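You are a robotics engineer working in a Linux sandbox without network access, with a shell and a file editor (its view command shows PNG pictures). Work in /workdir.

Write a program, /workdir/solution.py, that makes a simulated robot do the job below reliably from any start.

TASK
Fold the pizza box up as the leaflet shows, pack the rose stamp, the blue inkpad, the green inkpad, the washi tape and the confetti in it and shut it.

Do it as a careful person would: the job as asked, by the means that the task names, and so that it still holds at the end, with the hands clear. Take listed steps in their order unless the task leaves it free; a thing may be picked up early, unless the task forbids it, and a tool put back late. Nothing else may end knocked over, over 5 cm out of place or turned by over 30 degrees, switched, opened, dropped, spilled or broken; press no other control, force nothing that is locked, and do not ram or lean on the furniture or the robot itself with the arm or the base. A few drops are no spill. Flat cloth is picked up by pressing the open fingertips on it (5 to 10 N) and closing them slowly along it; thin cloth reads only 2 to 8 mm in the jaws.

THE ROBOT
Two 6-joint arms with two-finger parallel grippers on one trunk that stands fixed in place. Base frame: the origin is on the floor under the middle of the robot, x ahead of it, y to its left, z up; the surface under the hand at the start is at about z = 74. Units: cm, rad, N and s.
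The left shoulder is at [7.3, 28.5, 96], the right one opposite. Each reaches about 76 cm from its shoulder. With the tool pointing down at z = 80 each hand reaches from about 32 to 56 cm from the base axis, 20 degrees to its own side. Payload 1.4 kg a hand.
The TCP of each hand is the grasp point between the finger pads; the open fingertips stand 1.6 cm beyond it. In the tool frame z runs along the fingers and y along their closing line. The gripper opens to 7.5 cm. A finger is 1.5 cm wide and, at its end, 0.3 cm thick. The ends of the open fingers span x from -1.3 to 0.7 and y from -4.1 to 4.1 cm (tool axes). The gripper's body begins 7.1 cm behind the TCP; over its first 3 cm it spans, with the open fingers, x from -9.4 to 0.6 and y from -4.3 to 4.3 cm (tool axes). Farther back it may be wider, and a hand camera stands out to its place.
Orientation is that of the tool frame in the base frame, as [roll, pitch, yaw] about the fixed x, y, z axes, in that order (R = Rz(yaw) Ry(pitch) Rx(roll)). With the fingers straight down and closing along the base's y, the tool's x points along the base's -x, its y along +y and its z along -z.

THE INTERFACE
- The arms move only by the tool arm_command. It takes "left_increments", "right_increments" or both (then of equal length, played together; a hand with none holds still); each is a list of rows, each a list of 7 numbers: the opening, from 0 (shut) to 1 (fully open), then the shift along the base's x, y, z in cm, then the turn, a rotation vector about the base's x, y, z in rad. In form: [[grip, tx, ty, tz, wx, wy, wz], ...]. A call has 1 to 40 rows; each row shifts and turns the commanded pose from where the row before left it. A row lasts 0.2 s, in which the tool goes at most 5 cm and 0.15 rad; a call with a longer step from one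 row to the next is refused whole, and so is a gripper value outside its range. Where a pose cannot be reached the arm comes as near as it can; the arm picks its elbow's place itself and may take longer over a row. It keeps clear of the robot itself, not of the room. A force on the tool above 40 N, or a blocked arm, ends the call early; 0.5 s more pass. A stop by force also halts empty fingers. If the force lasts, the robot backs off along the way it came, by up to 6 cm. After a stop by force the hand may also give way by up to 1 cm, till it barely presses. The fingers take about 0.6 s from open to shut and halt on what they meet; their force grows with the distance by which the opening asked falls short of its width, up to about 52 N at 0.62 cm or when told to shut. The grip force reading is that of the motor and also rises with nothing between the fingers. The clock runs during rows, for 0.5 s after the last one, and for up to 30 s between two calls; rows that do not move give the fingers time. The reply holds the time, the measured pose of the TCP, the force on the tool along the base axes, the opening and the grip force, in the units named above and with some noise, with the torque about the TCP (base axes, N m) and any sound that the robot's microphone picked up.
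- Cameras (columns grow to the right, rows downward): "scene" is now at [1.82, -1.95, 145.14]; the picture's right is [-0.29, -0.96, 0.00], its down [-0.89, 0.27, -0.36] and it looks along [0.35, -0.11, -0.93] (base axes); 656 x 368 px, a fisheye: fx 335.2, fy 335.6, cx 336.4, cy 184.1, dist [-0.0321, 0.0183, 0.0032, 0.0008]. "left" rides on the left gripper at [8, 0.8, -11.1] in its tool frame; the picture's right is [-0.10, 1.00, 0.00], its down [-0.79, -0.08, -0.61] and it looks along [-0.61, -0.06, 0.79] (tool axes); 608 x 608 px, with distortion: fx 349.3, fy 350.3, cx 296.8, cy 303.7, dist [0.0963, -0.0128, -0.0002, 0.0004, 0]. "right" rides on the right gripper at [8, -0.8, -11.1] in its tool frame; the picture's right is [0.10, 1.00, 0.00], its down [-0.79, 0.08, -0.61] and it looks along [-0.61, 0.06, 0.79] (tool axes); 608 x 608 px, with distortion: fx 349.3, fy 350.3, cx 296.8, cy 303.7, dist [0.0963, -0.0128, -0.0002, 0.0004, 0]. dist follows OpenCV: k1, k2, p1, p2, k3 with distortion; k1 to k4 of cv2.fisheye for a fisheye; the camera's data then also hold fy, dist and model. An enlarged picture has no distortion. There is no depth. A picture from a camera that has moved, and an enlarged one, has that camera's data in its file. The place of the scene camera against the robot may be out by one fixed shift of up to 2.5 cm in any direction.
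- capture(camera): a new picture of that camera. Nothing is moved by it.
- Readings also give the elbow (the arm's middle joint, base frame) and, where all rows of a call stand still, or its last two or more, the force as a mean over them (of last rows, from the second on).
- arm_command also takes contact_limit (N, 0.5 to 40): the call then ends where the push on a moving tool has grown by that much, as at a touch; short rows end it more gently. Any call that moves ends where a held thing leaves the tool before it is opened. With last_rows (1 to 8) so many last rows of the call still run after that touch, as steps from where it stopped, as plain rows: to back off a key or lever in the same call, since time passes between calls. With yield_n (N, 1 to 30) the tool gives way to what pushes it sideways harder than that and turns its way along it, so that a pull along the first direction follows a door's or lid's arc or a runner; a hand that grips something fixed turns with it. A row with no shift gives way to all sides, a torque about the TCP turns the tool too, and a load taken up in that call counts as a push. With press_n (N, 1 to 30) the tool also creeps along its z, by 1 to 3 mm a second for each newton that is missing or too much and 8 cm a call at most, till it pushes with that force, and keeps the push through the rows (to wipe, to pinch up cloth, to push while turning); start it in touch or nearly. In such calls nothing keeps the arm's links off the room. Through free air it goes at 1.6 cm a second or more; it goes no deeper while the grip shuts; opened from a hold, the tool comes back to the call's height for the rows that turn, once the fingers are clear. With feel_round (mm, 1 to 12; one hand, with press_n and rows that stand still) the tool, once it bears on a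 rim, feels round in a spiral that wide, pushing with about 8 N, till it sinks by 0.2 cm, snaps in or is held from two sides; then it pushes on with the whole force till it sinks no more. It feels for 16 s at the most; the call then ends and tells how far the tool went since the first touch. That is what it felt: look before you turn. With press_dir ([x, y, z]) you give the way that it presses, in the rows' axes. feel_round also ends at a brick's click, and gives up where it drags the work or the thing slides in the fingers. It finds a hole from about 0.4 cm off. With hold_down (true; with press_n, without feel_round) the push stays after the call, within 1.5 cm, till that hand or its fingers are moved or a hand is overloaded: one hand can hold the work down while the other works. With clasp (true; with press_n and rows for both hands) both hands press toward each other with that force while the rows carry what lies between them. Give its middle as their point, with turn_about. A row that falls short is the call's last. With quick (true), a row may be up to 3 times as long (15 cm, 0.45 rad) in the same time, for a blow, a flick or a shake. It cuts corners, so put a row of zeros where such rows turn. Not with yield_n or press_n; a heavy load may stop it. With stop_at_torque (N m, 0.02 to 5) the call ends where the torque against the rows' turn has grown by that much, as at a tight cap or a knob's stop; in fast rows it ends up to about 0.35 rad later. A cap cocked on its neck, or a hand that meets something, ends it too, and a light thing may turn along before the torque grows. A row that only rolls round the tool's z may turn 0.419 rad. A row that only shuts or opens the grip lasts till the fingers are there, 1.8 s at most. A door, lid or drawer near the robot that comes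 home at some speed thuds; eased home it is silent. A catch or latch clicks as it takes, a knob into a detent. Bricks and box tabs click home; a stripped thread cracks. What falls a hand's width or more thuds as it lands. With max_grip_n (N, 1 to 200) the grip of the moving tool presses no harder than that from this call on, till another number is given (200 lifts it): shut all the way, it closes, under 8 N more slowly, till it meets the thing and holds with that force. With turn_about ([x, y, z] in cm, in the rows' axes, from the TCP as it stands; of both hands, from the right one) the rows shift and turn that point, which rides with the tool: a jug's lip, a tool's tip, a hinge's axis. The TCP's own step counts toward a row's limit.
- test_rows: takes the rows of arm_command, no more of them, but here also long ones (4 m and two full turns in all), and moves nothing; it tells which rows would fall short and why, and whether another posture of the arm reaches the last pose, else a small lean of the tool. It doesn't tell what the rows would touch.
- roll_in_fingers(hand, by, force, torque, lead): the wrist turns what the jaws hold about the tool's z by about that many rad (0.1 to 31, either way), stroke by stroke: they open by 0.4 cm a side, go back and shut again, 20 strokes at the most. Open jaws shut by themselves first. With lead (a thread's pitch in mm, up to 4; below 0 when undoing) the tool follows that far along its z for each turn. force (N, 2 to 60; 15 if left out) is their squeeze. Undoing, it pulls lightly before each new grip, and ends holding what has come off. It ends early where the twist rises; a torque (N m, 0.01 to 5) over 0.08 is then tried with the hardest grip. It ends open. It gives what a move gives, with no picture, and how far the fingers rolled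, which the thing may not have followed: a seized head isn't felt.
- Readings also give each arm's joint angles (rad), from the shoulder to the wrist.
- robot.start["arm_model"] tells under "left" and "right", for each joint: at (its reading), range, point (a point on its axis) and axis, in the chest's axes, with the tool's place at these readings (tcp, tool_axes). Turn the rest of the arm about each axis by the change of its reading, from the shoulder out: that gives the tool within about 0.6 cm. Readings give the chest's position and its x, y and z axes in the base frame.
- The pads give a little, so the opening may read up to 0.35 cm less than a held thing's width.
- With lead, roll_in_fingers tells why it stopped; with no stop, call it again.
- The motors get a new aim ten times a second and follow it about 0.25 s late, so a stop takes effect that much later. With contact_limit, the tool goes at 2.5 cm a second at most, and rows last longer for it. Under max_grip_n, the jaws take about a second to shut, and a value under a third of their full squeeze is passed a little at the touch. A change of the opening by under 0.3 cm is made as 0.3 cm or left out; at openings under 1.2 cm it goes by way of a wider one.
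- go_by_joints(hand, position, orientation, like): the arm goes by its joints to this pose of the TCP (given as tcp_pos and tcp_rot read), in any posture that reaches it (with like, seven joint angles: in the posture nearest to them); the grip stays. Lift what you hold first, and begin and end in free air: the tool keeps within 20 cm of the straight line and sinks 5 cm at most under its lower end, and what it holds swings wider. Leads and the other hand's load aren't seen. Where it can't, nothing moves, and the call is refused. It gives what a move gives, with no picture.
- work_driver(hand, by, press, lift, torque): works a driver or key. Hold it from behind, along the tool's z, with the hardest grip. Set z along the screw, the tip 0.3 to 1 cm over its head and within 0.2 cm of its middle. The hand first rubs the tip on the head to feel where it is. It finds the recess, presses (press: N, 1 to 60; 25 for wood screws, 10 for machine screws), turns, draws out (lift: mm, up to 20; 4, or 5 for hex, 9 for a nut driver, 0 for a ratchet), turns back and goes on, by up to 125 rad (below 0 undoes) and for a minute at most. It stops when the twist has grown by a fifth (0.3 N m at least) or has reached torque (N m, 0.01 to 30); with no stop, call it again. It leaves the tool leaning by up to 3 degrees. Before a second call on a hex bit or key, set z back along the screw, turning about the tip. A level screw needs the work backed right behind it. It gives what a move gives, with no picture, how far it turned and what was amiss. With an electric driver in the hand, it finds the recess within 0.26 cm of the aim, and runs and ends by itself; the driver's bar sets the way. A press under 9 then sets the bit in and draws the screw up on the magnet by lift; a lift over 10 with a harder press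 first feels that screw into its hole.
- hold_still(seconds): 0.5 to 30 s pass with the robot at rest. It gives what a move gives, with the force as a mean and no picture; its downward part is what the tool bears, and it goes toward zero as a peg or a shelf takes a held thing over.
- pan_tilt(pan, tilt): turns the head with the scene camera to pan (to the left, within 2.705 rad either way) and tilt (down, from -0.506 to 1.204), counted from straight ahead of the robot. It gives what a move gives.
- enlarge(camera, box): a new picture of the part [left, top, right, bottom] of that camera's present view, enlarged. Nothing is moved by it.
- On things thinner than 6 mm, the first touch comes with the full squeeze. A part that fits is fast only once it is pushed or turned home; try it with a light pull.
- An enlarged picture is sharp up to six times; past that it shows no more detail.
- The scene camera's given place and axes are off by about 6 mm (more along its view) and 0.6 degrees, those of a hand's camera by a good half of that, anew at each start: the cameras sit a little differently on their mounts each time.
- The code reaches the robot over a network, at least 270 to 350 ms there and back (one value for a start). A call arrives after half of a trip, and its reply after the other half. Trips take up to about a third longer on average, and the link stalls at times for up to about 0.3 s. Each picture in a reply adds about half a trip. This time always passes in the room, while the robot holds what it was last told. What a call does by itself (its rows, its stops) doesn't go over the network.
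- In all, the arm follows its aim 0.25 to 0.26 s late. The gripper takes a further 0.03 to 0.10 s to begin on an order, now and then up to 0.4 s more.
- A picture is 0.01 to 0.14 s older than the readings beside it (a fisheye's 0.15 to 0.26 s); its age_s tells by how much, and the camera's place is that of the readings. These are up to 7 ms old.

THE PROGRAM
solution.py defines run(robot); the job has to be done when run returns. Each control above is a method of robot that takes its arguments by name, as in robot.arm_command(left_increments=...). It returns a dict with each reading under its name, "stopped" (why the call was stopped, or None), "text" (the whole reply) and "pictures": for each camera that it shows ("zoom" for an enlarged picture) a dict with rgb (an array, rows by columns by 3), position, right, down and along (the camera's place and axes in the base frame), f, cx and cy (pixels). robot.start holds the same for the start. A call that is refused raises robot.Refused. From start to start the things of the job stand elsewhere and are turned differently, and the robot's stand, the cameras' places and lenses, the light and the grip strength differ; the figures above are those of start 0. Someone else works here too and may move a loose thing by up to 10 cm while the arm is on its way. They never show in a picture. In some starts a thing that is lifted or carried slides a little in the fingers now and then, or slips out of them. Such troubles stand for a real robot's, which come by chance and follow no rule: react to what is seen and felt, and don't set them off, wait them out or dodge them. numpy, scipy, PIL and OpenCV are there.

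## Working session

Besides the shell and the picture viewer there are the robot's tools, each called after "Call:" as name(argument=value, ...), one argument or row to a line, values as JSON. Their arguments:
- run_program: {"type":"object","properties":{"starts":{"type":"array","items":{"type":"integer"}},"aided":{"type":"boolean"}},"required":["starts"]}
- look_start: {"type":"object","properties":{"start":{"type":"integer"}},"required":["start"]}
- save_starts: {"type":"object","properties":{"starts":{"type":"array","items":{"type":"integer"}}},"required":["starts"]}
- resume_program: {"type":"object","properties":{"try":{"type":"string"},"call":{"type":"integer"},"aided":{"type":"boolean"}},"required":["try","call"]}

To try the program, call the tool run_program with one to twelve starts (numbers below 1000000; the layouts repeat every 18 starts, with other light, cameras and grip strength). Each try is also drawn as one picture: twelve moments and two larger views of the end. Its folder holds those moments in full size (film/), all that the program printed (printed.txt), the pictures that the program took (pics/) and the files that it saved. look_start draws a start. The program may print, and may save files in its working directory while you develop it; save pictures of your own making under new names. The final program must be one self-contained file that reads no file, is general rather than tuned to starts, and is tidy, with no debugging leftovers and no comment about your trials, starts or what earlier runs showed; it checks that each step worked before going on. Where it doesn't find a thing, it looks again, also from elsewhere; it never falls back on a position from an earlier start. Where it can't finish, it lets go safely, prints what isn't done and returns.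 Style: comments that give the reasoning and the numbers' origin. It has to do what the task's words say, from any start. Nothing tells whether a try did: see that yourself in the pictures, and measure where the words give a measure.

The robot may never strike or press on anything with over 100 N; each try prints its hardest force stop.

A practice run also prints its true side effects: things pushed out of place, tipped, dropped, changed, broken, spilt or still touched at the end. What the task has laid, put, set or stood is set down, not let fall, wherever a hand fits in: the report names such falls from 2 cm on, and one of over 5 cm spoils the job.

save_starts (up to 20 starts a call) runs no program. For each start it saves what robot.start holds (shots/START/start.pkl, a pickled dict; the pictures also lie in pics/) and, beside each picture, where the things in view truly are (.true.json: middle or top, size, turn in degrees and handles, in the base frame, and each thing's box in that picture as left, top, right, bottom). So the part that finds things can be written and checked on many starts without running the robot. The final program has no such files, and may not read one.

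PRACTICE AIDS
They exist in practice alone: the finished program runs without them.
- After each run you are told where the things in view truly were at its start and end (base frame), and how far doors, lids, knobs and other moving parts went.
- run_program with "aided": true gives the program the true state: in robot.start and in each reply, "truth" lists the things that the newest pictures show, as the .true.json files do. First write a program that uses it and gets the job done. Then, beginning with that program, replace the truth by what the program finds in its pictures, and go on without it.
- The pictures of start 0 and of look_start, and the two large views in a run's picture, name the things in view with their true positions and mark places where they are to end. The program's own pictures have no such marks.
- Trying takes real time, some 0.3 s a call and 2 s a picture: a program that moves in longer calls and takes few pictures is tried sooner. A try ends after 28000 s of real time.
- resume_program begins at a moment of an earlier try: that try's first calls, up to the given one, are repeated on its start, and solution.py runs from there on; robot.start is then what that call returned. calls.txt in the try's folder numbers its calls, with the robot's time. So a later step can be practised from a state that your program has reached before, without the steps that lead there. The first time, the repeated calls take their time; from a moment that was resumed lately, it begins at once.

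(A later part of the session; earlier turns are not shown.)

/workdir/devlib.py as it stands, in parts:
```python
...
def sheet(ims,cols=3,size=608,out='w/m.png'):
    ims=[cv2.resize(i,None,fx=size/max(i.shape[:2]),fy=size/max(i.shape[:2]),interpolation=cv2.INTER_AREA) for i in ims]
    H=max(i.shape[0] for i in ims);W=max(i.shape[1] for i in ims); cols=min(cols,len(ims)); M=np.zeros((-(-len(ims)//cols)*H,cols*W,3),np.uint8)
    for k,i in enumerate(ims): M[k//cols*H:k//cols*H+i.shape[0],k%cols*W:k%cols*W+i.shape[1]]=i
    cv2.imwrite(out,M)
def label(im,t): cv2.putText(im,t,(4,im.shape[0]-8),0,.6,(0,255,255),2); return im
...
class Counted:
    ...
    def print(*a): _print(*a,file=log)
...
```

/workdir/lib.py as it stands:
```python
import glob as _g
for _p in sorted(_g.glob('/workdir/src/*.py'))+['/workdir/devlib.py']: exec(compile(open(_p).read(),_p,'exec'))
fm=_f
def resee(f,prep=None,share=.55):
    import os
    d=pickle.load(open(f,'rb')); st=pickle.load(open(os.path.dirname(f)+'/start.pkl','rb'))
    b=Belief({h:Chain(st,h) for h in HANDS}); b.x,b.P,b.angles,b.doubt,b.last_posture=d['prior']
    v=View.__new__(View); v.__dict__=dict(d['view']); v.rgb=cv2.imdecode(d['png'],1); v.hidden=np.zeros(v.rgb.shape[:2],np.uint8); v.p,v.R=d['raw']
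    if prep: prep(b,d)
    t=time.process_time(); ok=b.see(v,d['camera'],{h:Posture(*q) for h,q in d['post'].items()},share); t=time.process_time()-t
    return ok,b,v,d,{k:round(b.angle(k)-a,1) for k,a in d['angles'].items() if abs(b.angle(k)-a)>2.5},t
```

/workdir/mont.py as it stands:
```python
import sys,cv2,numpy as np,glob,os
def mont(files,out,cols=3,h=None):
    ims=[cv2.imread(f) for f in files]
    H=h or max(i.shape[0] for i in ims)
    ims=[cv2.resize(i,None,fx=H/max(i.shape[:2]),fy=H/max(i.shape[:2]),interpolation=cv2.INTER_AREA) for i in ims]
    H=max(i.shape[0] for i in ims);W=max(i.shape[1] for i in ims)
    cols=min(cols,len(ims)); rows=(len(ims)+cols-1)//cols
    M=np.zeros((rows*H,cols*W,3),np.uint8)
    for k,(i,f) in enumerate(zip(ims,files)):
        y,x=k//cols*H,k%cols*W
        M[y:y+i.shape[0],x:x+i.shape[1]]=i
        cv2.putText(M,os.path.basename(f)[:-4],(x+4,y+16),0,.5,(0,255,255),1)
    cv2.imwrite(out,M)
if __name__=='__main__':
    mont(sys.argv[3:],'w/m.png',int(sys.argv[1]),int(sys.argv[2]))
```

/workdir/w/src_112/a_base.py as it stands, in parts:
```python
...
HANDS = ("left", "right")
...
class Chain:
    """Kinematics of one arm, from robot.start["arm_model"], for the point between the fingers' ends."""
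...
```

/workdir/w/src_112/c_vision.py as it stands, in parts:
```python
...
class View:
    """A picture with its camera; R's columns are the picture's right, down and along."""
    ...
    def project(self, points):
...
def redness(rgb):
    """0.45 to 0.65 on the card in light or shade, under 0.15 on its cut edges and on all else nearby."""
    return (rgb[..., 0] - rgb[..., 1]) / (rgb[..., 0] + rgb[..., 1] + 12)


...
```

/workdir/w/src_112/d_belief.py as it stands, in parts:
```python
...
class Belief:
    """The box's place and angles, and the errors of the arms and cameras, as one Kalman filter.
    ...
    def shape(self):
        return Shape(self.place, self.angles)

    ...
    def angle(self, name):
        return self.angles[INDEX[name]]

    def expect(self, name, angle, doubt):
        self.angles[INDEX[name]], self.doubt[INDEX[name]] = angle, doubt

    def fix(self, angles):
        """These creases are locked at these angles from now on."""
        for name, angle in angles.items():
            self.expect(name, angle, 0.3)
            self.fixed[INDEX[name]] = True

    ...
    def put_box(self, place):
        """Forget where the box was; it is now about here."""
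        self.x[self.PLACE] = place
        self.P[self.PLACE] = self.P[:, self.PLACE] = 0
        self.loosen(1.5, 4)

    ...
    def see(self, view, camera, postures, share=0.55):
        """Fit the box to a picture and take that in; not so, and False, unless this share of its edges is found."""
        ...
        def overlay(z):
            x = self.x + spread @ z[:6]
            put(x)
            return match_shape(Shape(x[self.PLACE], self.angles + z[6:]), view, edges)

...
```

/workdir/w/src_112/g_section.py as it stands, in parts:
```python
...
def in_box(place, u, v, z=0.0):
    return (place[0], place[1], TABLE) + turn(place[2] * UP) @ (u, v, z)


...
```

```bash
cd /workdir; sed -n 1,273p src/c_vision.py; cat src/b_box.py
```

```text
# ---------------------------------------------------------------- pictures

class View:
    """A picture with its camera; R's columns are the picture's right, down and along."""

    def __init__(self, picture):
        self.rgb = picture["rgb"]
        self.p = np.array(picture["position"], float)
        u, _, vt = np.linalg.svd(np.column_stack([picture[k] for k in ("right", "down", "along")]))
        self.R = u @ vt
        self.f = np.array([picture["f"], picture.get("fy", picture["f"])], float)
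        self.c = np.array([picture["cx"], picture["cy"]], float)
        self.model, self.dist = picture.get("model"), picture.get("dist")
        self.size = np.array(self.rgb.shape[1::-1])
        self.hidden = np.zeros(self.rgb.shape[:2], np.uint8)  # where the robot is in the way

    def project(self, points):
        X, Y, Z = np.moveaxis((np.asarray(points, float) - self.p) @ self.R, -1, 0)
        if self.model == "fisheye":
            r = np.maximum(np.hypot(X, Y), 1e-9)
            t = np.arctan2(r, Z)
            k = self.dist
            scale = t * (1 + k[0] * t**2 + k[1] * t**4 + k[2] * t**6 + k[3] * t**8) / r
            x, y = X * scale, Y * scale
        else:
            Z = np.maximum(Z, 0.3)
            x, y = X / Z, Y / Z
            if self.model == "radial":
                k1, k2, p1, p2, k3 = self.dist
                r2 = np.minimum(x * x + y * y, 2.0)  # the polynomial holds only within the picture
                s = 1 + k1 * r2 + k2 * r2**2 + k3 * r2**3
                x, y = (x * s + 2 * p1 * x * y + p2 * (r2 + 2 * x * x),
                        y * s + p1 * (r2 + 2 * y * y) + 2 * p2 * x * y)
        return np.stack([x, y], -1) * self.f + self.c

    def hide(self, points, margin):
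        """Mark the convex part with these corners, and a margin in pixels, as hidden."""
        points = points[(points - self.p) @ self.R[:, 2] > 1.5]
        if len(points) > 2:
            hull = cv2.convexHull(np.clip(self.project(points), -3000, 3000).astype(np.int32))
            cv2.fillPoly(self.hidden, [hull], 1)
            cv2.polylines(self.hidden, [hull], True, 1, 2 * margin)

    def shows(self, pixels):
        """Which of these pixels lie in the picture, and clear of the robot."""
        inside = ((pixels > 4) & (pixels < self.size - 5)).all(-1)
        x, y = np.moveaxis(np.clip(pixels, 0, self.size - 1).astype(int), -1, 0)
        return inside & (self.hidden[y, x] == 0)


def redness(rgb):
    """0.45 to 0.65 on the card in light or shade, under 0.15 on its cut edges and on all else nearby."""
    return (rgb[..., 0] - rgb[..., 1]) / (rgb[..., 0] + rgb[..., 1] + 12)


class Edges:
    """The steps in a picture that have red card on their redder side, filed by place and direction."""

    TURNED = 45.0  # a step turned by one rad is as unlike as one that lies this many pixels away
    KIND = 10.0  # and so much for card against card in place of card against something else

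    def __init__(self, view):
        rgb = cv2.GaussianBlur(view.rgb.astype(np.float32), (0, 0), 1.1)
        excess = rgb[..., 0] - rgb[..., 1]
        level = (cv2.dilate(excess, np.ones((7, 7))).clip(0) + 40) / 150  # steps in the shade count as much
        gx, gy = (cv2.Sobel(excess, cv2.CV_32F, *order) / level for order in ((1, 0), (0, 1)))
        y, x = np.nonzero(cv2.Canny(gx.astype(np.int16), gy.astype(np.int16), 20, 36, L2gradient=True))
        down = -unit(np.c_[gx[y, x], gy[y, x]])
        place = np.c_[x, y].astype(float)
        red = redness(rgb)
        inner, outer = (ndimage.map_coordinates(red, (place + s * down).T[::-1], order=1, mode="nearest")
                        for s in (-2.5, 2.5))
        keep = (inner > 0.27) & view.shows(place)
        self.place, self.down = place[keep], down[keep]
        contrast = np.clip(1.3 * (1 - outer[keep] / inner[keep]), 0, 1)
        self.tree = cKDTree(np.c_[self.place, self.TURNED * self.down, self.KIND * contrast])

    def match(self, pixels, normals, contrast):
        """For each expected step, the offset to the likest one seen and how unlike it is otherwise."""
        if len(self.place) == 0 or len(pixels) == 0:
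            return np.zeros(len(pixels)), np.full(len(pixels), 1e3)
        far, k = self.tree.query(np.c_[pixels, self.TURNED * normals, self.KIND * contrast])
        either = np.flatnonzero(contrast == 0)  # between two faces of card either one may be the brighter
        far2, k2 = self.tree.query(np.c_[pixels, -self.TURNED * normals, contrast][either])
        better = far2 < far[either]
        far[either[better]], k[either[better]] = far2[better], k2[better]
        offset = dots(self.place[k] - pixels, normals)
        return offset, np.sqrt(np.maximum(far**2 - offset**2, 0))


def expected_edges(shape, view):
    """The steps that a shape should show: panel, point, direction across (away from the red), contrast.

    A face's outline shows against the room, against its own pale cut edge, or by a change of
    shade against another panel. A cut edge's far border shows where card lies behind it."""
    point, out, normal = shape.rim()
    ray = unit(point - view.p)
    facing = -dots(normal, ray)
    strip = RIM_CUT & (-dots(out, ray) > 0.3)
    near = np.sign(facing)[:, None] * normal
    across = unit(np.cross(np.cross(normal, out), ray))
    across *= np.sign(dots(across, np.where(strip[:, None], -near, out)))[:, None]
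    seen = view.shows(view.project(point)) & (ray @ view.R[:, 2] > 0.3)
    first, second = np.flatnonzero(seen & (strip | (np.abs(facing) > 0.12))), np.flatnonzero(seen & strip)
    both, sign = np.r_[first, second], np.r_[np.ones(len(first)), -np.ones(len(second))][:, None]
    point, across = point[both] + sign * near[both] * CARD / 2, sign * across[both]
    panel, strip, rows = RIM_PANEL[both], strip[both], np.arange(len(both))

    inner, outer = shape.hits(view.p, point - 0.2 * across), shape.hits(view.p, point + 0.25 * across)
    outer[rows, panel] = np.inf
    inner_gap, outer_gap = inner.min(1), outer.min(1)
    red_inside = np.isfinite(inner_gap) & ((inner.argmin(1) == panel) | (strip & (inner_gap > -0.3)))
    other = shape.R[outer.argmin(1), :, 2]
    shaded = (outer_gap > -0.8) & ((np.abs(dots(other, normal[both])) < 0.8) | (outer_gap > 1.5))
    bare = np.isinf(outer_gap)
    keep = red_inside & (bare | np.where(strip, outer_gap > 0.6, shaded))
    contrast = np.where(bare, 1.0, np.where(strip, 0.7, 0.0))
    along = np.cross(normal, out)[both]
    return panel[keep], point[keep], across[keep], along[keep], contrast[keep]


Match = namedtuple("Match", "offset unlike weight slopes panel pixels across")


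def match_shape(shape, view, edges):
    """Lay a shape over a picture. For each expected step: the offset to the one seen and its
    unlikeness (cm), a weight, and how the step moves with a shift and a turn (rad) of the whole
    and with each crease (degrees)."""
    panel, point, across, along, contrast = expected_edges(shape, view)
    pixels = view.project(point)
    spread = np.stack([(view.project(point + 0.01 * e) - pixels) * 100 for e in np.eye(3)], -1)
    run, step = np.einsum("nij,nj->ni", spread, along), np.einsum("nij,nj->ni", spread, across)
    normals = unit(run[:, ::-1] * (1, -1))
    normals *= np.sign(dots(normals, step))[:, None]
    scale = np.maximum(dots(normals, step), 1e-3)  # pixels a cm
    offset, unlike = edges.match(pixels, normals, contrast)
    slope = np.einsum("ni,nij->nj", normals, spread) / scale[:, None]
    pivots = np.einsum("kij,kj->ki", shape.R, PIVOTS) + shape.t
    creases = np.einsum("kij,kj->ki", shape.R, CREASES)
    moment = np.cross(point, slope)
    by_crease = (moment @ creases.T + slope @ np.cross(pivots, creases).T) * CARRIED[panel] * math.pi / 180
    weight = np.minimum(np.linalg.norm(run, axis=1) / scale, 1) * np.where(contrast > 0, 1, 0.4)
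    slopes = np.c_[slope, np.cross(point - shape.t[0], slope), by_crease]
    return Match(offset / scale, np.maximum(unlike - 9, 0) / scale, weight, slopes,
                 panel, pixels, normals / scale[:, None])


def shared_weights(m):
    """The weights of a match, shared out where several expected steps claim the same one in the picture."""
    apart = m.pixels[None] - m.pixels[:, None]
    across, along = (np.abs(np.einsum("ijk,ik->ij", apart, way)) for way in (m.across, m.across[:, ::-1] * (1, -1)))
    parallel = unit(m.across) @ unit(m.across).T > 0.7
    same = parallel * np.clip(2 - across / 0.2, 0, 1) * np.clip(1 - along / RIM_STEP, 0, 1)
    return m.weight / np.maximum(same @ m.weight, 1)


def finger_end(view, guess):
    """The pixel of a finger's end near a guess, or None unless it stands dark against a light ground."""
    x, y = np.round(guess).astype(int) - (30, 30)
    light = cv2.GaussianBlur(view.rgb[y:y + 75, x:x + 61].max(2).astype(np.float32), (0, 0), 0.7)
    light = cv2.resize(light, None, fx=4, fy=4, interpolation=cv2.INTER_LINEAR)
    finger, ground = np.percentile(light[-60:], 20), np.percentile(light[:120], 15)
    if ground < finger + 35:
        return None
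    labels, _ = ndimage.label(light < (finger + ground) / 2)
    dark = labels == np.bincount(labels[-1], minlength=2)[1:].argmax() + 1
    top = dark.any(1).argmax()
    if top == 0 or not 20 < dark[top + 16].sum() < 56:  # 4 pixels down it is about 9 wide
        return None
    return np.array([x + np.nonzero(dark[top:top + 16])[1].mean() / 4, y + top / 4]) - 0.375


CELL = 0.4  # cm a pixel of the map of the table
MAP_X, MAP_Y = np.arange(8, 84, CELL), np.arange(-60, 80, CELL)


def cells(points):
    """Column and row of the map for places on the table."""
    return (np.asarray(points)[..., 1::-1] - (MAP_Y[0], MAP_X[0])) / CELL


def from_above(view, height=0.0):
    """The picture laid flat on a level at this height over the table, and where it shows anything."""
    pixels = view.project(np.stack(np.broadcast_arrays(MAP_X[:, None], MAP_Y, TABLE + height), -1))
    flat = cv2.remap(view.rgb, pixels.astype(np.float32), None, cv2.INTER_LINEAR)
    return flat.astype(np.float32), view.shows(pixels)


def silhouette(shape, view):
    """The cells of the map that the box covers as this camera sees it."""
    mask = np.zeros((len(MAP_X), len(MAP_Y)), np.uint8)
    for k in range(len(NAMES)):
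        rays = shape.outline(k) - view.p
        cv2.fillPoly(mask, [np.round(cells(view.p + rays * (TABLE - view.p[2]) / rays[:, 2:])).astype(np.int32)], 1)
    return mask


def distance_to(mask):
    return ndimage.distance_transform_edt(mask == 0) * CELL


def search_box(view, angles, yaws):
    """The place where the box's silhouette covers most red and has least of it round it."""
    flat, shown = from_above(view)
    red = np.where(redness(flat) > 0.28, 1, -1).astype(np.float32) * shown
    middle = len(MAP_X) // 2, len(MAP_Y) // 2 - 30  # about where the box is worked on
    best = -np.inf, None
    for yaw in yaws:
        stamp = silhouette(Shape((MAP_X[middle[0]], MAP_Y[middle[1]], yaw), angles), view).astype(np.float32)
        stamp = 2 * stamp - cv2.dilate(stamp, np.ones((9, 9)))
        score = cv2.filter2D(red, -1, stamp, anchor=middle[::-1], borderType=cv2.BORDER_CONSTANT)
        row, column = np.unravel_index(score.argmax(), score.shape)
        best = max(best, (score.max(), (MAP_X[row], MAP_Y[column], yaw)), key=lambda found: found[0])
    return best[1]


class Table:
    """How far the table reaches, and what stands on it besides the box: tray, leaflet and shirts."""

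    def __init__(self, view, shape):
        flat, shown = from_above(view)
        tone = np.log(cv2.GaussianBlur(flat, (0, 0), 1) + 5)
        tone = np.dstack([tone[..., 0] - tone[..., 1], tone[..., 0]])  # how warm, and how bright in red
        from_box = distance_to(silhouette(shape, view))
        box = from_box < 1.0

        # The table's own tone is a smooth function of the place, fitted to the cells that are like it.
        x, y = np.meshgrid(np.linspace(-1, 1, len(MAP_X)), np.linspace(-1, 1, len(MAP_Y)), indexing="ij")
        terms = np.dstack([np.ones_like(x), x, y, x * x, x * y, y * y])
        off = tone - np.median(tone[shown & ~box & (from_box < 6)], 0)
        for _ in range(4):
            like = shown & ~box & (np.abs(off) < (0.035, 0.15)).all(2)
            off = tone - terms @ np.linalg.lstsq(terms[like], tone[like], rcond=None)[0]
        plain = shown & (np.abs(off) < (0.06, 0.45)).all(2)
        labels, _ = ndimage.label(ndimage.binary_opening(plain | box, iterations=3))
        bare = np.argwhere(labels == np.bincount(labels[box]).argmax())[:, ::-1].astype(np.int32)
        table = cv2.fillConvexPoly(np.zeros(box.shape, np.uint8), cv2.convexHull(bare), 1) > 0

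        # White is about 0.08 warmer than the table and 0.25 brighter; half of that parts the two.
        things = table & shown & ~box & (np.abs(off[..., 0]) / 0.08 + off[..., 1] / 0.25 > 1)
        things = ndimage.binary_opening(ndimage.binary_fill_holes(things), iterations=2)
        labels, count = ndimage.label(things)
        points = []
        for k in range(1, count + 1):
            part = labels == k
            if part.sum() * CELL**2 < 40:
                things &= ~part
            elif part[-1].any() and np.ptp(MAP_Y[part.any(0)]) > 35:
                # The leaflet, 42 by 30 cm, leans back at 60 degrees from its near edge.
                columns = np.flatnonzero(part.any(0))[::3]
                foot = np.c_[MAP_X[part[:, columns].argmax(0)], MAP_Y[columns], np.full(len(columns), TABLE)]
                points += [foot + up * np.array([cos(60), 0, sin(60)]) for up in np.arange(0, 30, 1.5)]
            else:
                rows, columns = np.nonzero(part[::3, ::3])
                heights = np.where(distance_to(~part)[3 * rows, 3 * columns] < 2, TRAY_RIM, GOODS_TOP)
                points.append(np.c_[MAP_X[3 * rows], MAP_Y[3 * columns], TABLE + heights])
        self.points = np.vstack(points + [np.empty((0, 3))])
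        self.free = distance_to(things) - distance_to(~things)
        self.inside = distance_to(~table) - distance_to(table)

    def colour(self, view):
        """The bare table's colour in a picture."""
        flat, shown = from_above(view)
        bare = shown & (self.free > 1.5) & (self.inside > 2) & (redness(flat) < 0.1)
        if bare.sum() < 30:
            raise Trouble("no bare table is in view")
        return np.median(flat[bare], 0)

    @staticmethod
    def lookup(field, points):
        return ndimage.map_coordinates(field, np.moveaxis(cells(points), -1, 0)[::-1], order=1, mode="nearest")


# ---------------------------------------------------------------- the blank

# The blank, in its own frame: u across (right side at +u), v from the front wall toward the lid,
# origin under the middle of the bottom. Each panel: parent, a point on its crease, the crease's
# axis (a positive angle folds it up and in) and its outline as it lies flat. The sizes are measured
# in pictures of the flat blank; most numbers in the strokes further down follow from them.
CARD = 0.16  # its thickness, as the shut jaws read it
RIM_STEP = 0.5  # between the points by which an outline is compared with a picture


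def _both(half):
    return half + [(-u, v) for u, v in reversed(half)]


def _panels():
    panels = {
        "bottom": (None, None, None, _both([(8.13, -7.06), (8.13, 7.06)])),
        "front": ("bottom", (0, -7.06), (-1, 0), _both([(8.2, -12.3), (8.2, -7.06)])),
        "top": ("front", (0, -12.23), (-1, 0), _both([(7.9, -12.81), (7.9, -12.23)])),
        "inner": ("top", (0, -12.81), (-1, 0), _both(
            [(2.7, -17.9), (2.95, -18.17), (6.05, -18.17), (6.3, -17.9), (7.6, -17.9), (7.88, -12.81)])),
        "back": ("bottom", (0, 7.06), (1, 0), _both([(8.15, 7.06), (8.15, 12.3)])),
        "lid": ("back", (0, 12.2), (1, 0), _both([(7.78, 12.2), (7.78, 25.5)])),
        "flap": ("lid", (0, 25.4), (1, 0), _both([(7.3, 25.4), (6.1, 29.95)])),
    }
    for s, name in ((-1, "L"), (1, "R")):
        def mirrored(points):
            return [(s * u, v) for u, v in points][::s]
        panels["side" + name] = ("bottom", (s * 8.13, 0), (0, -s), mirrored(
            [(8.13, -6.88), (13.3, -6.88), (13.3, 6.88), (8.13, 6.88)]))
        ear = [(8.4, 6.78), (13.15, 6.78), (13.15, 10.75), (12.15, 12.75), (8.4, 12.75)]
        panels["earB" + name] = ("side" + name, (0, 6.78), (1, 0), mirrored(ear))
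        panels["earF" + name] = ("side" + name, (0, -6.78), (-1, 0), mirrored([(u, -v) for u, v in ear[::-1]]))
        panels["wing" + name] = ("lid", (s * 7.66, 0), (0, -s), mirrored(
            [(7.66, 12.85), (8.55, 13.0), (9.45, 13.55), (10.35, 14.5), (11.25, 15.85), (12.15, 17.6),
             (12.15, 23.3), (7.66, 25.0)]))
    return panels


PANELS = _panels()
NAMES = list(PANELS)
INDEX = {name: k for k, name in enumerate(NAMES)}
OUTLINES = [np.array(PANELS[name][3], np.float32) for name in NAMES]


def _carried():
    """CARRIED[k, j]: panel k turns with the crease of panel j."""
    carried = np.zeros((len(NAMES), len(NAMES)))
    for k, name in enumerate(NAMES[1:], 1):
        carried[k] = carried[INDEX[PANELS[name][0]]]
        carried[k, k] = 1
    return carried


def _sides(outline):
    """Each side of an anticlockwise outline: its start, its run and its outward direction."""
    run = np.roll(outline, -1, 0) - outline
    return outline, run, unit(run[:, ::-1] * (1, -1))


def _rim():
    """Points along all outlines: panel, place, outward direction, and whether the edge is a cut one."""
    rim = []
    for k, name in enumerate(NAMES):
        kin = [OUTLINES[INDEX[n]] for n in NAMES if PANELS[n][0] == name or n == PANELS[name][0]]
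        for start, run, out in zip(*_sides(OUTLINES[k])):
            count = int(np.linalg.norm(run) / RIM_STEP)
            for point in start + run * (np.arange(count)[:, None] + 0.5) / max(count, 1):
                cut = all(cv2.pointPolygonTest(o, tuple(point + 0.1 * out), False) < 0 for o in kin)
                rim.append((k, [*point, CARD / 2], [*out, 0.0], cut))
    return [np.array(column) for column in zip(*rim)]


CARRIED = _carried()
HULLS = [_sides(cv2.convexHull(outline)[:, 0]) for outline in OUTLINES]
RIM_PANEL, RIM_POINT, RIM_OUT, RIM_CUT = _rim()
PIVOTS = np.array([[*(PANELS[name][1] or (0, 0)), CARD / 2] for name in NAMES])
CREASES = np.array([[*(PANELS[name][2] or (0, 0)), 0.0] for name in NAMES])


class Shape:
    """The blank at a place (x, y, yaw in rad) with its creases at given angles (degrees, as NAMES).

    R[k] and t[k] take the flat points of panel k to the base frame."""

    def __init__(self, place, angles):
        self.R, self.t = np.empty((len(NAMES), 3, 3)), np.empty((len(NAMES), 3))
        self.R[0], self.t[0] = turn(place[2] * UP), (place[0], place[1], TABLE)
        for k, name in enumerate(NAMES[1:], 1):
            parent = INDEX[PANELS[name][0]]
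            fold = turn(math.radians(angles[k]) * CREASES[k])
            self.R[k] = self.R[parent] @ fold
            self.t[k] = self.R[parent] @ (PIVOTS[k] - fold @ PIVOTS[k]) + self.t[parent]

    def outline(self, k):
        return np.c_[OUTLINES[k], np.full(len(OUTLINES[k]), CARD / 2)] @ self.R[k].T + self.t[k]

    def rim(self):
        """The rim's points, with their outward directions and their panels' normals."""
        R = self.R[RIM_PANEL]
        return (np.einsum("nij,nj->ni", R, RIM_POINT) + self.t[RIM_PANEL],
                np.einsum("nij,nj->ni", R, RIM_OUT), R[:, :, 2])

    def points(self):
        """Points all over the card: the rim, and the rim drawn in toward each panel's middle."""
        rim = self.rim()[0]
        middles = np.array([self.outline(k).mean(0) for k in range(len(NAMES))])[RIM_PANEL]
        return np.vstack([rim[::2], ((rim + middles) / 2)[::4]])

    def hits(self, eye, points):
        """For each line of sight and panel, how far behind the point it meets that panel (inf: nowhere)."""
        rays = points - eye
        length = np.linalg.norm(rays, axis=1)
        behind = np.full((len(points), len(NAMES)), np.inf)
        for k, (start, _, out) in enumerate(HULLS):
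            origin, local = (eye - self.t[k]) @ self.R[k], rays @ self.R[k]
            share = (CARD / 2 - origin[2]) / np.where(np.abs(local[:, 2]) < 1e-6, 1e-6, local[:, 2])
            spot = origin[:2] + share[:, None] * local[:, :2]
            inside = (share > 0) & (spot @ out.T <= dots(start, out)).all(1)
            behind[inside, k] = ((share - 1) * length)[inside]
        return behind
```

```bash
cd /workdir; grep -n "fix(" -A3 src/*.py | head -40; cat > t_shut.py <<'EOF'
from lib import *
import json,os
st=pickle.load(open(sorted(glob.glob('shots/*/start.pkl'))[0],'rb'))
PL={129:(37.6,5.2,-2),130:(37.5,6.0,-1),134:(38.7,10.1,0),135:(39.4,9.1,-6),138:(38.4,4.7,-2),139:(38.3,4.9,5),140:(38.0,6.2,-8),141:(37.7,8.4,-2),142:(37.6,4.5,-1),143:(38.5,5.2,-8),146:(38.3,4.9,1),151:(38.3,4.2,-3)}
def load(f):
    d=json.load(open(f.replace('.png','.json'))); d['rgb']=cv2.imread(f)[:,:,::-1]; return View(d)
ims=[]
for s in [int(a) for a in sys.argv[1:]] or PL:
    z=sorted(glob.glob(f'runs/112_start{s}/pics/*_zoom.png'),key=lambda f:int(f.split('/')[-1].split('_')[0]))
    b=Belief({h:Chain(st,h) for h in HANDS}); p=PL[s]; b.put_box((p[0],p[1],np.radians(p[2])))
    b.fix(dict(sideL=90,sideR=90,earFL=90,earFR=90,earBL=90,earBR=90,front=90,top=84,inner=95))
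    for n,a in dict(back=88,lid=92,flap=92,wingL=89,wingR=89).items(): b.expect(n,a,9)
    v=load(z[-1]); ok=b.see(v,'scene',{},0.7)
    def red(h,off=-8.2):
        pts=[in_box(b.place,u,off,h) for u in np.arange(-2,5,.5)]
        x,y=np.clip(v.project(pts),0,v.size-1).astype(int).T
        return np.median(redness(v.rgb[y,x].astype(float)))
    print(s,ok,fm(b.fit),fm(b.score),fm(b.place*[1,1,57.3]),fm([b.angle(n) for n in('back','lid','flap','wingL','wingR')]),fm([red(0),red(5.2)]))
    ims.append(label(overlay(v,b.shape(),False),str(s)))
sheet(ims,4,400)
EOF
python t_shut.py
```

```text
src/d_belief.py:54:    def fix(self, angles):
src/d_belief.py-55-        """These creases are locked at these angles from now on."""
src/d_belief.py-56-        for name, angle in angles.items():
src/d_belief.py-57-            self.expect(name, angle, 0.3)
--
src/i_tray.py:261:                return belief.fix(self.LOCKED)
src/i_tray.py-262-            if belief.angle("front") >= 84:  # the inner wall stands on its tabs, short of the slots
src/i_tray.py-263-                belief.expect("top", 72, 2)
src/i_tray.py-264-                belief.expect("inner", 104, 2)
129 True [185.02 210.27] 111 [38.13 5.53 -2.29] [86.23 96.13 92 89.08 89] [-0.03 -0.03]
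130 True [190.57 214.67] 115.22 [37.39 6.19 -0.68] [86.08 94.66 92 88.95 89] [0.03 0.03]
134 True [178.74 210.99] 104.19 [38.53 10.26 -0.39] [83.97 98.15 92 89.03 89] [0.02 0.02]
135 True [181.29 206.11] 108.3 [38.8 9.27 -4.96] [86.94 89.6 92 89.19 89] [0.01 0.01]
138 True [147.39 181.34] 82.52 [38.03 4.66 -2.49] [96.51 85.72 92 89.15 89] [0.44 0.23]
139 True [182.69 208.37] 109.57 [38.51 4.96 4.34] [88.34 94.27 92 89.06 89] [-0.02 0.01]
140 True [180.02 214.34] 103.3 [37.35 6.16 -8.13] [84.02 98.21 92 88.98 89] [-0.04 -0.04]
141 True [184.39 218.77] 107.22 [37.53 8.04 -1.68] [85.94 93.05 92 89.2 89] [-0.03 -0.03]
142 True [184.82 210.9] 109.92 [37.66 3.93 -1.5] [86.23 95.58 92 89.07 89] [-0.02 -0.02]
143 True [170.55 201.17] 97.74 [38.27 5.2 -7.99] [94.56 83.84 76.39 89.23 89] [-0.05 -0.05]
146 True [190.18 215.06] 114.21 [37.58 4.66 0.92] [86.22 94.02 92 89.01 89] [-0.03 -0.04]
151 True [186.89 214.81] 111.05 [37.79 4.24 -3.45] [86.17 95.23 92 89.1 89] [-0.02 -0.02]
```

View /workdir/w/m.png

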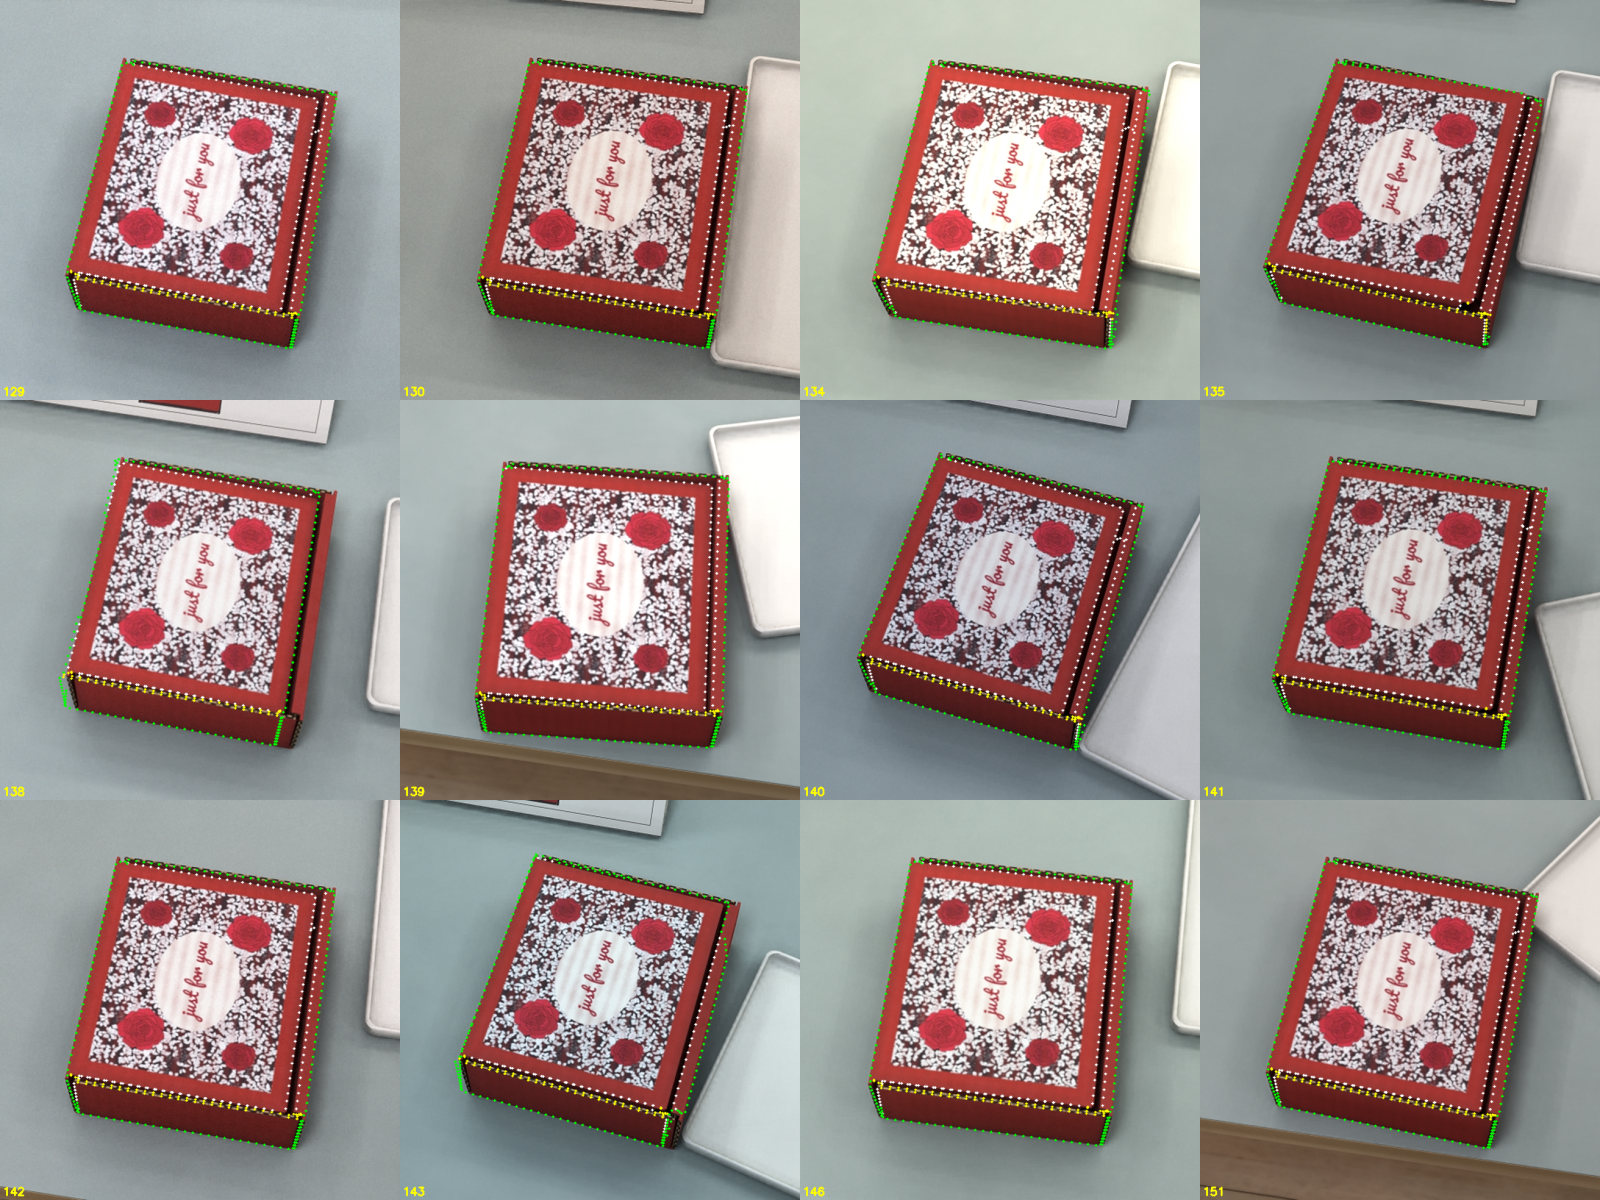

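```bash
cd /workdir; cat zooms.py; ls runs/112_start135/pics | grep png | sort -n | tail -22 | tr '\n' ' '; tail -32 runs/112_start135/calls.txt | tr '\n' ';'; echo; ls runs/112_start130/pics | grep png | sort -n | tail -80 | tr '\n' ' '; sed -n 635,662p runs/112_start130/calls.txt | tr '\n' ';'
```

```text
import sys,glob,cv2,numpy as np
# every zoom picture of a run between two picture numbers
d,a,b=sys.argv[1],int(sys.argv[2]),int(sys.argv[3]); S=int(sys.argv[4]) if len(sys.argv)>4 else 190
num=lambda f:int(f.split('/')[-1].split('_')[0])
z=[f for f in sorted(glob.glob(d+'/pics/*_zoom.png'),key=num) if a<=num(f)<=b]
z=[f for k,f in enumerate(z) if k==0 or num(f)-num(z[k-1])>3]
ims=[]
for f in z:
    im=cv2.imread(f); im=cv2.resize(im,None,fx=S/max(im.shape[:2]),fy=S/max(im.shape[:2]),interpolation=cv2.INTER_AREA)
    c=np.zeros((S,S,3),np.uint8); c[:im.shape[0],:im.shape[1]]=im
    cv2.putText(c,str(num(f)),(4,16),0,.5,(0,255,255),2); ims.append(c)
n=1520//S
while len(ims)%n: ims.append(0*ims[0])
cv2.imwrite('w/m.png',np.vstack([np.hstack(ims[k:k+n]) for k in range(0,len(ims),n)]))
727_right.png 735_zoom.png 736_scene.png 737_zoom.png 739_right.png 750_right.png 757_zoom.png 758_scene.png 759_zoom.png 761_right.png 778_right.png 779_right.png 781_right.png 782_right.png 790_zoom.png 796_zoom.png 797_zoom.png 798_zoom.png 799_zoom.png 800_zoom.png 802_zoom.png 803_zoom.png 713 1430.7 s arm_command;714 1432.2 s arm_command;715 1433.3 s arm_command;716 1434.4 s arm_command;717 1435.9 s arm_command;718 1438.4 s arm_command;719 1440.2 s arm_command;720 1440.6 s capture;721 1441.4 s capture;722 1443.3 s arm_command;723 1443.7 s capture;724 1444.6 s capture;725 1447.4 s arm_command;726 1449.5 s arm_command;727 1451.0 s arm_command;728 1452.6 s arm_command;729 1454.1 s arm_command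;730 1455.7 s arm_command;731 1457.6 s arm_command;732 1458.0 s enlarge;733 1460.1 s arm_command;734 1461.8 s arm_command;735 1463.5 s arm_command;736 1466.4 s arm_command;737 1470.4 s arm_command;738 1470.8 s enlarge;739 1472.1 s enlarge;740 1473.4 s enlarge;741 1474.9 s enlarge;742 1476.6 s enlarge;743 1478.6 s enlarge;744 1480.4 s enlarge;
588_right.png 595_zoom.png 596_scene.png 597_zoom.png 599_right.png 609_right.png 616_zoom.png 617_scene.png 618_zoom.png 620_left.png 630_left.png 637_zoom.png 638_scene.png 639_zoom.png 641_left.png 643_zoom.png 644_scene.png 645_zoom.png 647_left.png 657_left.png 664_zoom.png 665_scene.png 666_zoom.png 668_right.png 685_right.png 686_right.png 688_right.png 689_right.png 691_right.png 692_right.png 700_zoom.png 702_right.png 703_right.png 710_zoom.png 711_zoom.png 712_zoom.png 713_zoom.png 714_zoom.png 715_zoom.png 716_zoom.png 718_left.png 722_right.png 723_right.png 728_zoom.png 729_zoom.png 730_zoom.png 731_zoom.png 732_zoom.png 733_zoom.png 734_zoom.png 736_left.png 740_right.png 741_right.png 747_zoom.png 748_zoom.png 749_zoom.png 750_zoom.png 751_zoom.png 752_zoom.png 753_zoom.png 755_left.png 759_right.png 760_right.png 765_zoom.png 766_zoom.png 767_zoom.png 768_zoom.png 769_zoom.png 770_zoom.png 771_zoom.png 773_left.png 777_right.png 778_right.png 784_zoom.png 785_zoom.png 786_zoom.png 787_zoom.png 788_zoom.png 789_zoom.png 790_zoom.png 635 1232.4 s capture;636 1234.2 s arm_command;637 1234.5 s capture;638 1235.3 s capture;639 1238.1 s arm_command;640 1240.3 s arm_command;641 1241.7 s arm_command;642 1243.1 s arm_command;643 1244.5 s arm_command;644 1246.1 s arm_command;645 1247.9 s arm_command;646 1248.2 s enlarge;647 1250.3 s arm_command;648 1250.6 s capture;649 1251.3 s capture;650 1253.9 s arm_command;651 1255.5 s arm_command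;652 1257.1 s arm_command;653 1259.9 s arm_command;654 1263.5 s arm_command;655 1263.8 s enlarge;656 1264.9 s enlarge;657 1266.0 s enlarge;658 1267.2 s enlarge;659 1268.6 s enlarge;660 1270.0 s enlarge;661 1271.5 s enlarge;662 1275.2 s arm_command;
```

```bash
cd /workdir; python mont.py 4 390 runs/112_start135/pics/{782_right,790_zoom,796_zoom,803_zoom}.png runs/112_start130/pics/{700_zoom,703_right,716_zoom,790_zoom}.png; python - <<'EOF'
import json,cv2
for s,ns in ((130,(700,710,711,716,728,734,747,753,765,771,784,790)),):
    for n in ns:
        d=json.load(open(f'runs/112_start{s}/pics/{n}_zoom.json')); print(n,d['f'],d['cx'],d['cy'],d['along'],cv2.imread(f'runs/112_start{s}/pics/{n}_zoom.png').shape)
EOF
```

```text
700 1806.0 349.6 342.7 [0.4479, 0.0678, -0.8915] (656, 656, 3)
710 1957.8 388.2 316.5 [0.4479, 0.0678, -0.8915] (656, 656, 3)
711 1939.6 387.6 319.6 [0.4479, 0.0678, -0.8915] (656, 656, 3)
716 1957.8 375.9 310.3 [0.4479, 0.0678, -0.8915] (656, 656, 3)
728 1957.8 388.2 310.3 [0.4479, 0.0678, -0.8915] (656, 656, 3)
734 1957.8 372.9 310.3 [0.4479, 0.0678, -0.8915] (656, 656, 3)
747 1957.8 385.1 310.3 [0.4479, 0.0678, -0.8915] (656, 656, 3)
753 1957.8 372.9 310.3 [0.4479, 0.0678, -0.8915] (656, 656, 3)
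765 1976.2 382.6 313.3 [0.4479, 0.0678, -0.8915] (656, 656, 3)
771 1957.8 369.8 310.3 [0.4479, 0.0678, -0.8915] (656, 656, 3)
784 1957.8 382.1 310.3 [0.4479, 0.0678, -0.8915] (656, 656, 3)
790 1957.8 369.8 310.3 [0.4479, 0.0678, -0.8915] (656, 656, 3)
```

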